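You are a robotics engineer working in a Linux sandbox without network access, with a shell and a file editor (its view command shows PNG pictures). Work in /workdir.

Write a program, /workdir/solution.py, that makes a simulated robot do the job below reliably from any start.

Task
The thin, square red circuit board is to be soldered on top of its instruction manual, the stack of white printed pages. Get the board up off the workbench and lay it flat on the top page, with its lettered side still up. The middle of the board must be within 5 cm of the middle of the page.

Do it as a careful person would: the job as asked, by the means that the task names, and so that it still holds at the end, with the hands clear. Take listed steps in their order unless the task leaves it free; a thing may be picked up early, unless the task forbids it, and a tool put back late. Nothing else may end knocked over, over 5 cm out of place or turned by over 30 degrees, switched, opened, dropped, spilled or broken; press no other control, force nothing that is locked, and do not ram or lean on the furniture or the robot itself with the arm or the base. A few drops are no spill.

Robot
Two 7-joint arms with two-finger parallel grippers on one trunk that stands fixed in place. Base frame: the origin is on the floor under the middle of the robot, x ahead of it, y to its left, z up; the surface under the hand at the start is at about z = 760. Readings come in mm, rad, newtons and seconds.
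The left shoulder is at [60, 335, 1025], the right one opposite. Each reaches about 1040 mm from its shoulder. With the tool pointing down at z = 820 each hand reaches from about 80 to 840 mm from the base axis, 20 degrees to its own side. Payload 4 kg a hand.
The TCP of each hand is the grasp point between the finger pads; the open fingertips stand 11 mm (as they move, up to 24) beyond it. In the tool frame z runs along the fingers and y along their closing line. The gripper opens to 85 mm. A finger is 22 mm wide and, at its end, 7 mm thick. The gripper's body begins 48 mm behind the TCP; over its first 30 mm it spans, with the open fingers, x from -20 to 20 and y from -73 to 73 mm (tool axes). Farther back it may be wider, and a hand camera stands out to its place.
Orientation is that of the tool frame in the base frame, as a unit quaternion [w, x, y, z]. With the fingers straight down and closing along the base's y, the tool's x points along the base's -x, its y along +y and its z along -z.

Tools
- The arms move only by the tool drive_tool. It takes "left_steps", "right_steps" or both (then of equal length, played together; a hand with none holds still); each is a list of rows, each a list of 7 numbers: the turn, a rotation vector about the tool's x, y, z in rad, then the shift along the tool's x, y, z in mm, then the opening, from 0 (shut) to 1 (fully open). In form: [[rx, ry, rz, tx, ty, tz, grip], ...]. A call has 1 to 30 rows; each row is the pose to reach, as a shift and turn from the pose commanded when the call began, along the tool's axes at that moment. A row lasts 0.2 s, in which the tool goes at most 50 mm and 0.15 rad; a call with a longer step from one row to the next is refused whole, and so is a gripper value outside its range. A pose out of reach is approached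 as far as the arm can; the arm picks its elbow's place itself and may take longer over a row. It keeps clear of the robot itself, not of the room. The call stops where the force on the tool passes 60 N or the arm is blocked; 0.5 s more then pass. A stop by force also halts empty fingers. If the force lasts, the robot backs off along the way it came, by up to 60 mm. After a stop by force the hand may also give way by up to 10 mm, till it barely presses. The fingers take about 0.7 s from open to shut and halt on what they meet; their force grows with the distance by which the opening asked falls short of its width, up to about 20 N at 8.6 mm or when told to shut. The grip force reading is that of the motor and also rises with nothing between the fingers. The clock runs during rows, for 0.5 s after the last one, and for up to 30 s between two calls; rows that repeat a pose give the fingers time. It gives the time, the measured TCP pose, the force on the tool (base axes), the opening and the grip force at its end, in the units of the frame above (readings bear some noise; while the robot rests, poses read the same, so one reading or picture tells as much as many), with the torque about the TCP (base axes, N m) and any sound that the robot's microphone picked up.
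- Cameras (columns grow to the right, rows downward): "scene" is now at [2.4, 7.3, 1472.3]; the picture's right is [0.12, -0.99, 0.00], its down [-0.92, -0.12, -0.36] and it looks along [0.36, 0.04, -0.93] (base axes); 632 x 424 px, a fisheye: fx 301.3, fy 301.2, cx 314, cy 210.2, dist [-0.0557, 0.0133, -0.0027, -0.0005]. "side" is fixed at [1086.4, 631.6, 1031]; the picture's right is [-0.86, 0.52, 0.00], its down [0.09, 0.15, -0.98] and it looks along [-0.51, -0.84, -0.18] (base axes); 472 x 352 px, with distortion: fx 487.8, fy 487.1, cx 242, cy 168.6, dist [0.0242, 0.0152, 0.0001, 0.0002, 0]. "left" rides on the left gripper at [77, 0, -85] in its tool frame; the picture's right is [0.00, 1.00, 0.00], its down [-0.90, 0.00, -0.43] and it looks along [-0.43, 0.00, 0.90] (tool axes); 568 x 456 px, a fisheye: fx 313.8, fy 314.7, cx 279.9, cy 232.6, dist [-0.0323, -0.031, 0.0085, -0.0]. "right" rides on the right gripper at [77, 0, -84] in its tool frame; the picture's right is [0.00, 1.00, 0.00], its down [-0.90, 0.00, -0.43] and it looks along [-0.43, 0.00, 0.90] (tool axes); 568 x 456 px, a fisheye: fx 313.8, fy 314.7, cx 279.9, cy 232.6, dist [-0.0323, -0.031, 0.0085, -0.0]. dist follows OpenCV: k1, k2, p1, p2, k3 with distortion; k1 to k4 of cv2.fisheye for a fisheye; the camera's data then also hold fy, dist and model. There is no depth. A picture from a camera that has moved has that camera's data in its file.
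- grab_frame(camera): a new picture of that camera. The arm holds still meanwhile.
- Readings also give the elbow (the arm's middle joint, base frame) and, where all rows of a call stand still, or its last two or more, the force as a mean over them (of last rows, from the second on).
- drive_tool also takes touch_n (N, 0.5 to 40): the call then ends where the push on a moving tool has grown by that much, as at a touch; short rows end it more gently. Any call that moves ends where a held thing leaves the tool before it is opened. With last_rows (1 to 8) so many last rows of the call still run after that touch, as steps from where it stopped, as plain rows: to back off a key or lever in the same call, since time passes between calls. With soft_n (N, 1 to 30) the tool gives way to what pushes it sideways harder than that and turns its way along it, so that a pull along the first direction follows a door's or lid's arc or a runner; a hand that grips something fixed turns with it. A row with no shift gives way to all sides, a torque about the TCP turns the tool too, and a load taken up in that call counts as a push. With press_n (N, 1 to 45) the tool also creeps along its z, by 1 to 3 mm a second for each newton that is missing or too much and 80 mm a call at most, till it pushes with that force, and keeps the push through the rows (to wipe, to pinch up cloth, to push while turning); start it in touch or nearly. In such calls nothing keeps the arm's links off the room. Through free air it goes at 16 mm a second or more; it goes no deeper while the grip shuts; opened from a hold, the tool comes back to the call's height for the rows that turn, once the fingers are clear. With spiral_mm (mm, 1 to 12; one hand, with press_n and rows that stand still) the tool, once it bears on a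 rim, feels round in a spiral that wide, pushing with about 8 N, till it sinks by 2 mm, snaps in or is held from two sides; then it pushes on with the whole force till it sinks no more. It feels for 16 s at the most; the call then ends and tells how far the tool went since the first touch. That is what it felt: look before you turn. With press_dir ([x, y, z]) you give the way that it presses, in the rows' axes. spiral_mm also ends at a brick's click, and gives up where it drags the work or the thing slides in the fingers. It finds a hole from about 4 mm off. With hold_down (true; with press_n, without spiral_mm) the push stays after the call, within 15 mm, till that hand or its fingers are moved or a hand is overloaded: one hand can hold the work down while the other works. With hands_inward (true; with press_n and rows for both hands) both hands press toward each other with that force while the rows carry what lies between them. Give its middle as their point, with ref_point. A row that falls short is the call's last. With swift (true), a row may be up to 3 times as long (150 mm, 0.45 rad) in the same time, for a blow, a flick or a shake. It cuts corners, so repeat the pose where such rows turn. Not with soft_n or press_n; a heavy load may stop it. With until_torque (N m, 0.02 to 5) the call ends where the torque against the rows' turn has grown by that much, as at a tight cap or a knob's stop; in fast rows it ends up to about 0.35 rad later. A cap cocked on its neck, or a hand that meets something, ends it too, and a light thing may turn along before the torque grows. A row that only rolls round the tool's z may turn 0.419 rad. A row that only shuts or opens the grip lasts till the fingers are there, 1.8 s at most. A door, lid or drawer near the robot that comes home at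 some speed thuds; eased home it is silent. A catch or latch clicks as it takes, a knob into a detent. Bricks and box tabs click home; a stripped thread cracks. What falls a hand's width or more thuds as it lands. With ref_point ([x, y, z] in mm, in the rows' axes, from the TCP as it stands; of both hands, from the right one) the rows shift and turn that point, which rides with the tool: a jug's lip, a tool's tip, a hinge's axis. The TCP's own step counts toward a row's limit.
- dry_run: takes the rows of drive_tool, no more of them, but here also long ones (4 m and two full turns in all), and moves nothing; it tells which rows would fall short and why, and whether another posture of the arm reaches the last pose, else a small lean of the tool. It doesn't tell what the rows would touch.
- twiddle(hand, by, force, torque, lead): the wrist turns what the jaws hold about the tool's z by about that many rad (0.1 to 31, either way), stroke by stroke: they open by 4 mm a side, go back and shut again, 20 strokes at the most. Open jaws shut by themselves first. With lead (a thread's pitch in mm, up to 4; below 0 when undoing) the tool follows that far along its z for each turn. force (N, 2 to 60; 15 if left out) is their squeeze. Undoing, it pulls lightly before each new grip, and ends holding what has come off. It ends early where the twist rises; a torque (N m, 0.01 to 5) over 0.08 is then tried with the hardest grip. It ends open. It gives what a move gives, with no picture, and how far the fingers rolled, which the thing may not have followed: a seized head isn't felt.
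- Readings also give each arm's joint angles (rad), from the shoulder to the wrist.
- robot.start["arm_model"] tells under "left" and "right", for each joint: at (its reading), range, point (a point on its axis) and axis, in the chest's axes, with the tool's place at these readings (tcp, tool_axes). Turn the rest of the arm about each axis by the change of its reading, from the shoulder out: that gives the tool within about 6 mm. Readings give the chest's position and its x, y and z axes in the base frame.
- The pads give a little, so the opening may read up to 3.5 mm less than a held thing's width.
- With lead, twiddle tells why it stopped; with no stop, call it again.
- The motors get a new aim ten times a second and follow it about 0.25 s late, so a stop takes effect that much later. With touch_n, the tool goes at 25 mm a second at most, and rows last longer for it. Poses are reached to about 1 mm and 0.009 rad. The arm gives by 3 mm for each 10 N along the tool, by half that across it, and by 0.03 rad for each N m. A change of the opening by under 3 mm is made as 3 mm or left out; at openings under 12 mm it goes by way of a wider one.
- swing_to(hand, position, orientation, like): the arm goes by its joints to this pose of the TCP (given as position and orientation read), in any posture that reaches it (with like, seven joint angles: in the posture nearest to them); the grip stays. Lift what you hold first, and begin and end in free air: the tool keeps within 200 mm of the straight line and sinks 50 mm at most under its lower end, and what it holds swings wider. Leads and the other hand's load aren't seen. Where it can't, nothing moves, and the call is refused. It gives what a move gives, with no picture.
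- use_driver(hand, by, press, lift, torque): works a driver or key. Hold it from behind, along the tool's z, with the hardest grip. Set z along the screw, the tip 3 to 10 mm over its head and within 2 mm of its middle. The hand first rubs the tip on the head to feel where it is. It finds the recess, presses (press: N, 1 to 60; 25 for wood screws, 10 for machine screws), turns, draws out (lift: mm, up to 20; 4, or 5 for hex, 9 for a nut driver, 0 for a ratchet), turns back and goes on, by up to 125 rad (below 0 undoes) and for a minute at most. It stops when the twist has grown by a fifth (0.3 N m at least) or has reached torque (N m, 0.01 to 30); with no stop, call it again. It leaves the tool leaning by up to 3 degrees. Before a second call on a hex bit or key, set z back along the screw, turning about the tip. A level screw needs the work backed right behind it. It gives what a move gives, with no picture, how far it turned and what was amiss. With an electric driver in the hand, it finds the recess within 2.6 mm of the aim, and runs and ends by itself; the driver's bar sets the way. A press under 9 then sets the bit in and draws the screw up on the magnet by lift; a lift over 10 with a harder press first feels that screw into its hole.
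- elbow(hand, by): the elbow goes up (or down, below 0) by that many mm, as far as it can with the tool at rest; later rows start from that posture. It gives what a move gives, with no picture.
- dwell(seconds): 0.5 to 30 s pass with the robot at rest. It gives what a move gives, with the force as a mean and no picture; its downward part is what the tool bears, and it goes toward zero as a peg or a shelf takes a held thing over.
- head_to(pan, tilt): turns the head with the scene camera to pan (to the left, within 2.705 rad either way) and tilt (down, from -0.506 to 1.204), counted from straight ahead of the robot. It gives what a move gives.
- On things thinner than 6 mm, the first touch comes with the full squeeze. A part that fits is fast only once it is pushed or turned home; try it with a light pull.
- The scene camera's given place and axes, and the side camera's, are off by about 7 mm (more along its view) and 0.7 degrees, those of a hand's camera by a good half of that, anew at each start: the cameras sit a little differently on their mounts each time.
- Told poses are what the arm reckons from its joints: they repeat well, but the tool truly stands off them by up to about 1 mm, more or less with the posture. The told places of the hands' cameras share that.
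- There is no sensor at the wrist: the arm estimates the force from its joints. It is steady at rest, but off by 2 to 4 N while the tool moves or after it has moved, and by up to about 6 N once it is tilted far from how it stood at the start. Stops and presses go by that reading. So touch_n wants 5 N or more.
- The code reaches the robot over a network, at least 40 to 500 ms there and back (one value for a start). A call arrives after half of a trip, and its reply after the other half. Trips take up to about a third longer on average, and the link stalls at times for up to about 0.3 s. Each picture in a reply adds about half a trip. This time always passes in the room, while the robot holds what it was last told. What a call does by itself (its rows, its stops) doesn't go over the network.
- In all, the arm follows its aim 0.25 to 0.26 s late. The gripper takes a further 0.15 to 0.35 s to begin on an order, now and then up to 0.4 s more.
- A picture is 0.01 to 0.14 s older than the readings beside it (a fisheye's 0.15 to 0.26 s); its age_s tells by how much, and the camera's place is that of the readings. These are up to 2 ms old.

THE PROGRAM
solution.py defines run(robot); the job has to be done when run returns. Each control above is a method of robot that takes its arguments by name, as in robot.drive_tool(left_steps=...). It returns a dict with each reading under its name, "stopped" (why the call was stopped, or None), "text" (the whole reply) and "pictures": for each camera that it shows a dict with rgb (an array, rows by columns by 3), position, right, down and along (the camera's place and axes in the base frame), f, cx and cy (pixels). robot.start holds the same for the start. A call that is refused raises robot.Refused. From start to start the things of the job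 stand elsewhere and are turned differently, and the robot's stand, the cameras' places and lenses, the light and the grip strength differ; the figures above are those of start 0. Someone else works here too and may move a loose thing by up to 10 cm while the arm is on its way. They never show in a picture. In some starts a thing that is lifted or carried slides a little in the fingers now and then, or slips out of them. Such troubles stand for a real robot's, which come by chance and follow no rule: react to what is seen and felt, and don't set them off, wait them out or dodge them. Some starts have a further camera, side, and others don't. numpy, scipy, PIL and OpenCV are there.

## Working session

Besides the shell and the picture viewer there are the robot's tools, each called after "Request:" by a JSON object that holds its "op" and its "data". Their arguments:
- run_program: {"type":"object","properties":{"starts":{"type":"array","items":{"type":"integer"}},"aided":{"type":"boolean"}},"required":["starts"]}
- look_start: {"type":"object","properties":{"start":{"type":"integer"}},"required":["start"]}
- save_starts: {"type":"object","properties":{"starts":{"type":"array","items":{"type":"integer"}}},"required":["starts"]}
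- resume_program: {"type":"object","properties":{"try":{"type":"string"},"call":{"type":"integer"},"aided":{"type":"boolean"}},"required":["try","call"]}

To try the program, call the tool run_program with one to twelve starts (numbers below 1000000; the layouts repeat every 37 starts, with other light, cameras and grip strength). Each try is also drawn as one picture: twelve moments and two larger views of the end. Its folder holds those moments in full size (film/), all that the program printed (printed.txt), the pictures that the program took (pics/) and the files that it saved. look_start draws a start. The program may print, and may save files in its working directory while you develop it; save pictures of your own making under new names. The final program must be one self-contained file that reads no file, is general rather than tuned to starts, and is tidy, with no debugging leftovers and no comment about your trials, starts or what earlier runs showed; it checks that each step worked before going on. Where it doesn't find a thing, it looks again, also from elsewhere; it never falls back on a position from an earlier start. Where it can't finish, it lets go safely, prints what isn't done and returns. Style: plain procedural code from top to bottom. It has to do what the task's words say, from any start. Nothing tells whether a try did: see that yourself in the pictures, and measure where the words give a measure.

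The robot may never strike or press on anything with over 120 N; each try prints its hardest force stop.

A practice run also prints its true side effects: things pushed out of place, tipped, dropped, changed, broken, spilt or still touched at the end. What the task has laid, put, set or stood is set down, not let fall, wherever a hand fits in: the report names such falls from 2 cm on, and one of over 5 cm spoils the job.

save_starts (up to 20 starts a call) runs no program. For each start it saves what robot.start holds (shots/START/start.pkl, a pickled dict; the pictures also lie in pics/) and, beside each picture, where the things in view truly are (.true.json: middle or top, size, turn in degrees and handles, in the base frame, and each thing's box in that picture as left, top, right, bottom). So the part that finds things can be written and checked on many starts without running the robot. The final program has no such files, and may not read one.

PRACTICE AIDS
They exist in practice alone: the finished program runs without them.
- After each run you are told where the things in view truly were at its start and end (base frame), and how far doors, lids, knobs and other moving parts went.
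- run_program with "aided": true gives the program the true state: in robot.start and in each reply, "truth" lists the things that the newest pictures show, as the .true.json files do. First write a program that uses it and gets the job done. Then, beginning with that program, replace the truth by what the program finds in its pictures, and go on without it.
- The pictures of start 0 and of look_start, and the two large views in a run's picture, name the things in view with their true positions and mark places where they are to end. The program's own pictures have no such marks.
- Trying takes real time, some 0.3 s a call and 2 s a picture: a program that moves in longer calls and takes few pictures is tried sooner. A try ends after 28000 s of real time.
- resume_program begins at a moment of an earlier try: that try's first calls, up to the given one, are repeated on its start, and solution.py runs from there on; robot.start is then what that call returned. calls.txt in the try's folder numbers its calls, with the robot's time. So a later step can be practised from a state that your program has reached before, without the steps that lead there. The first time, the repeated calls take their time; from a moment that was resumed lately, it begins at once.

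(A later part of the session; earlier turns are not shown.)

View /workdir/v_ends.png

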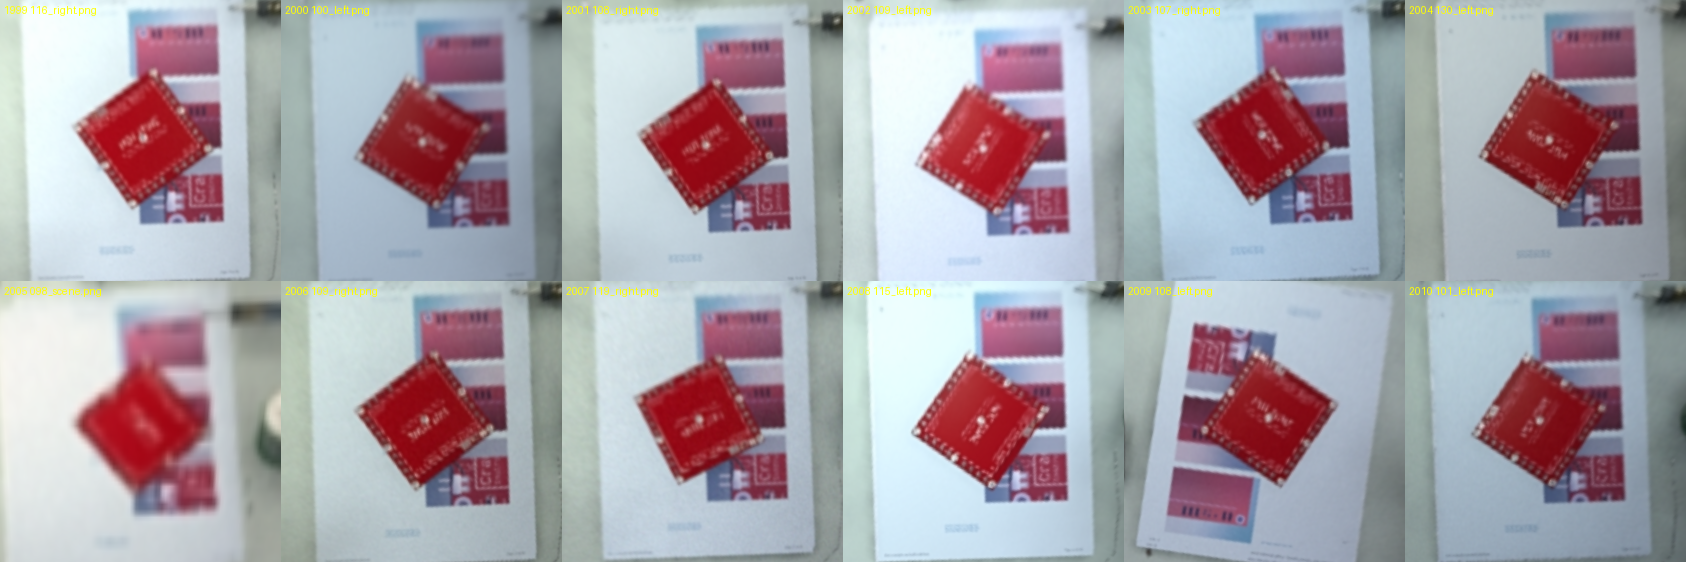

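View /workdir/runs/031_start2005/film.png

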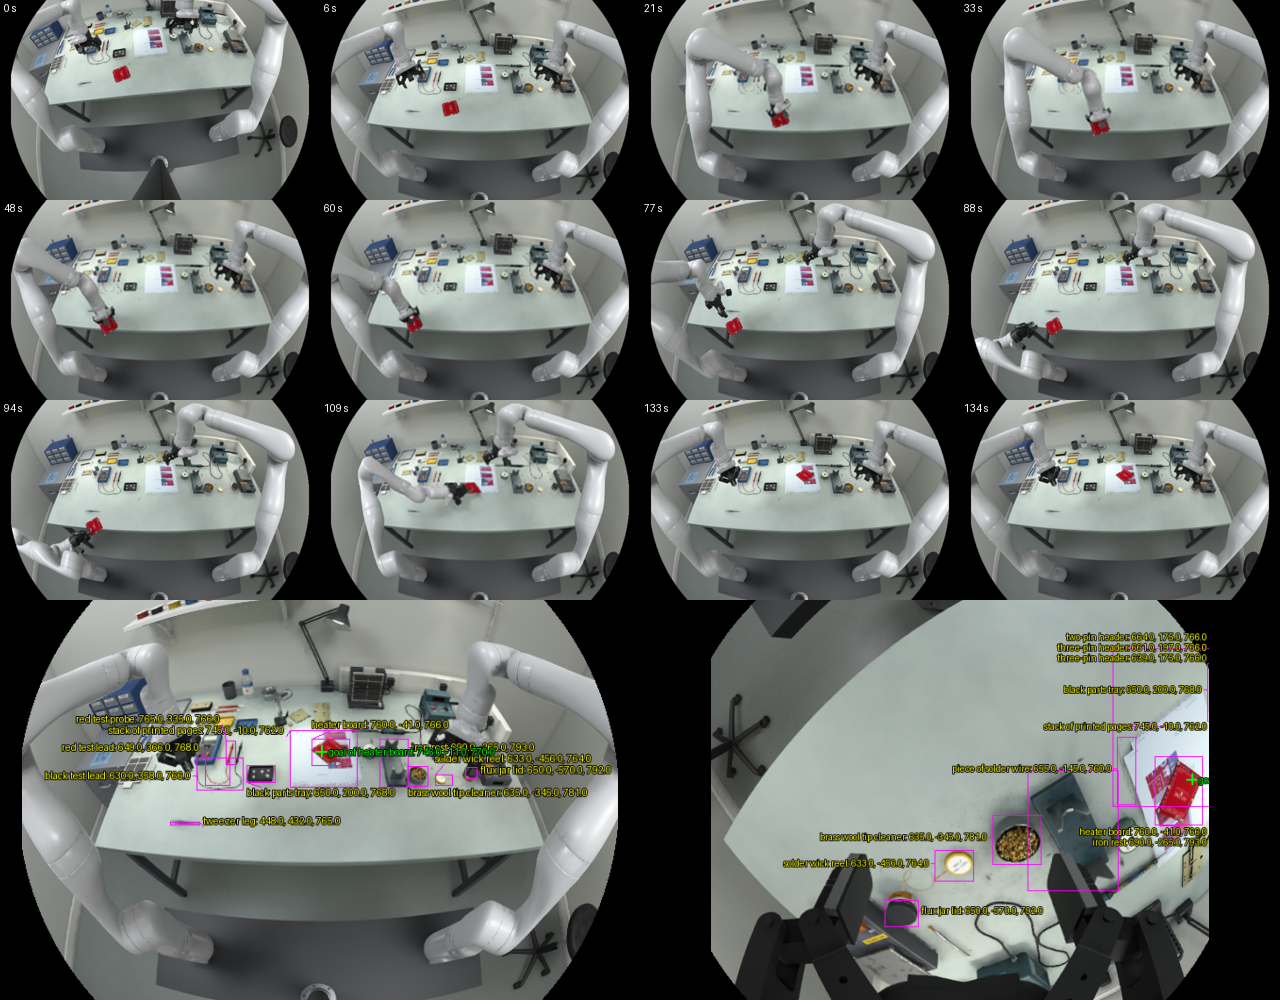

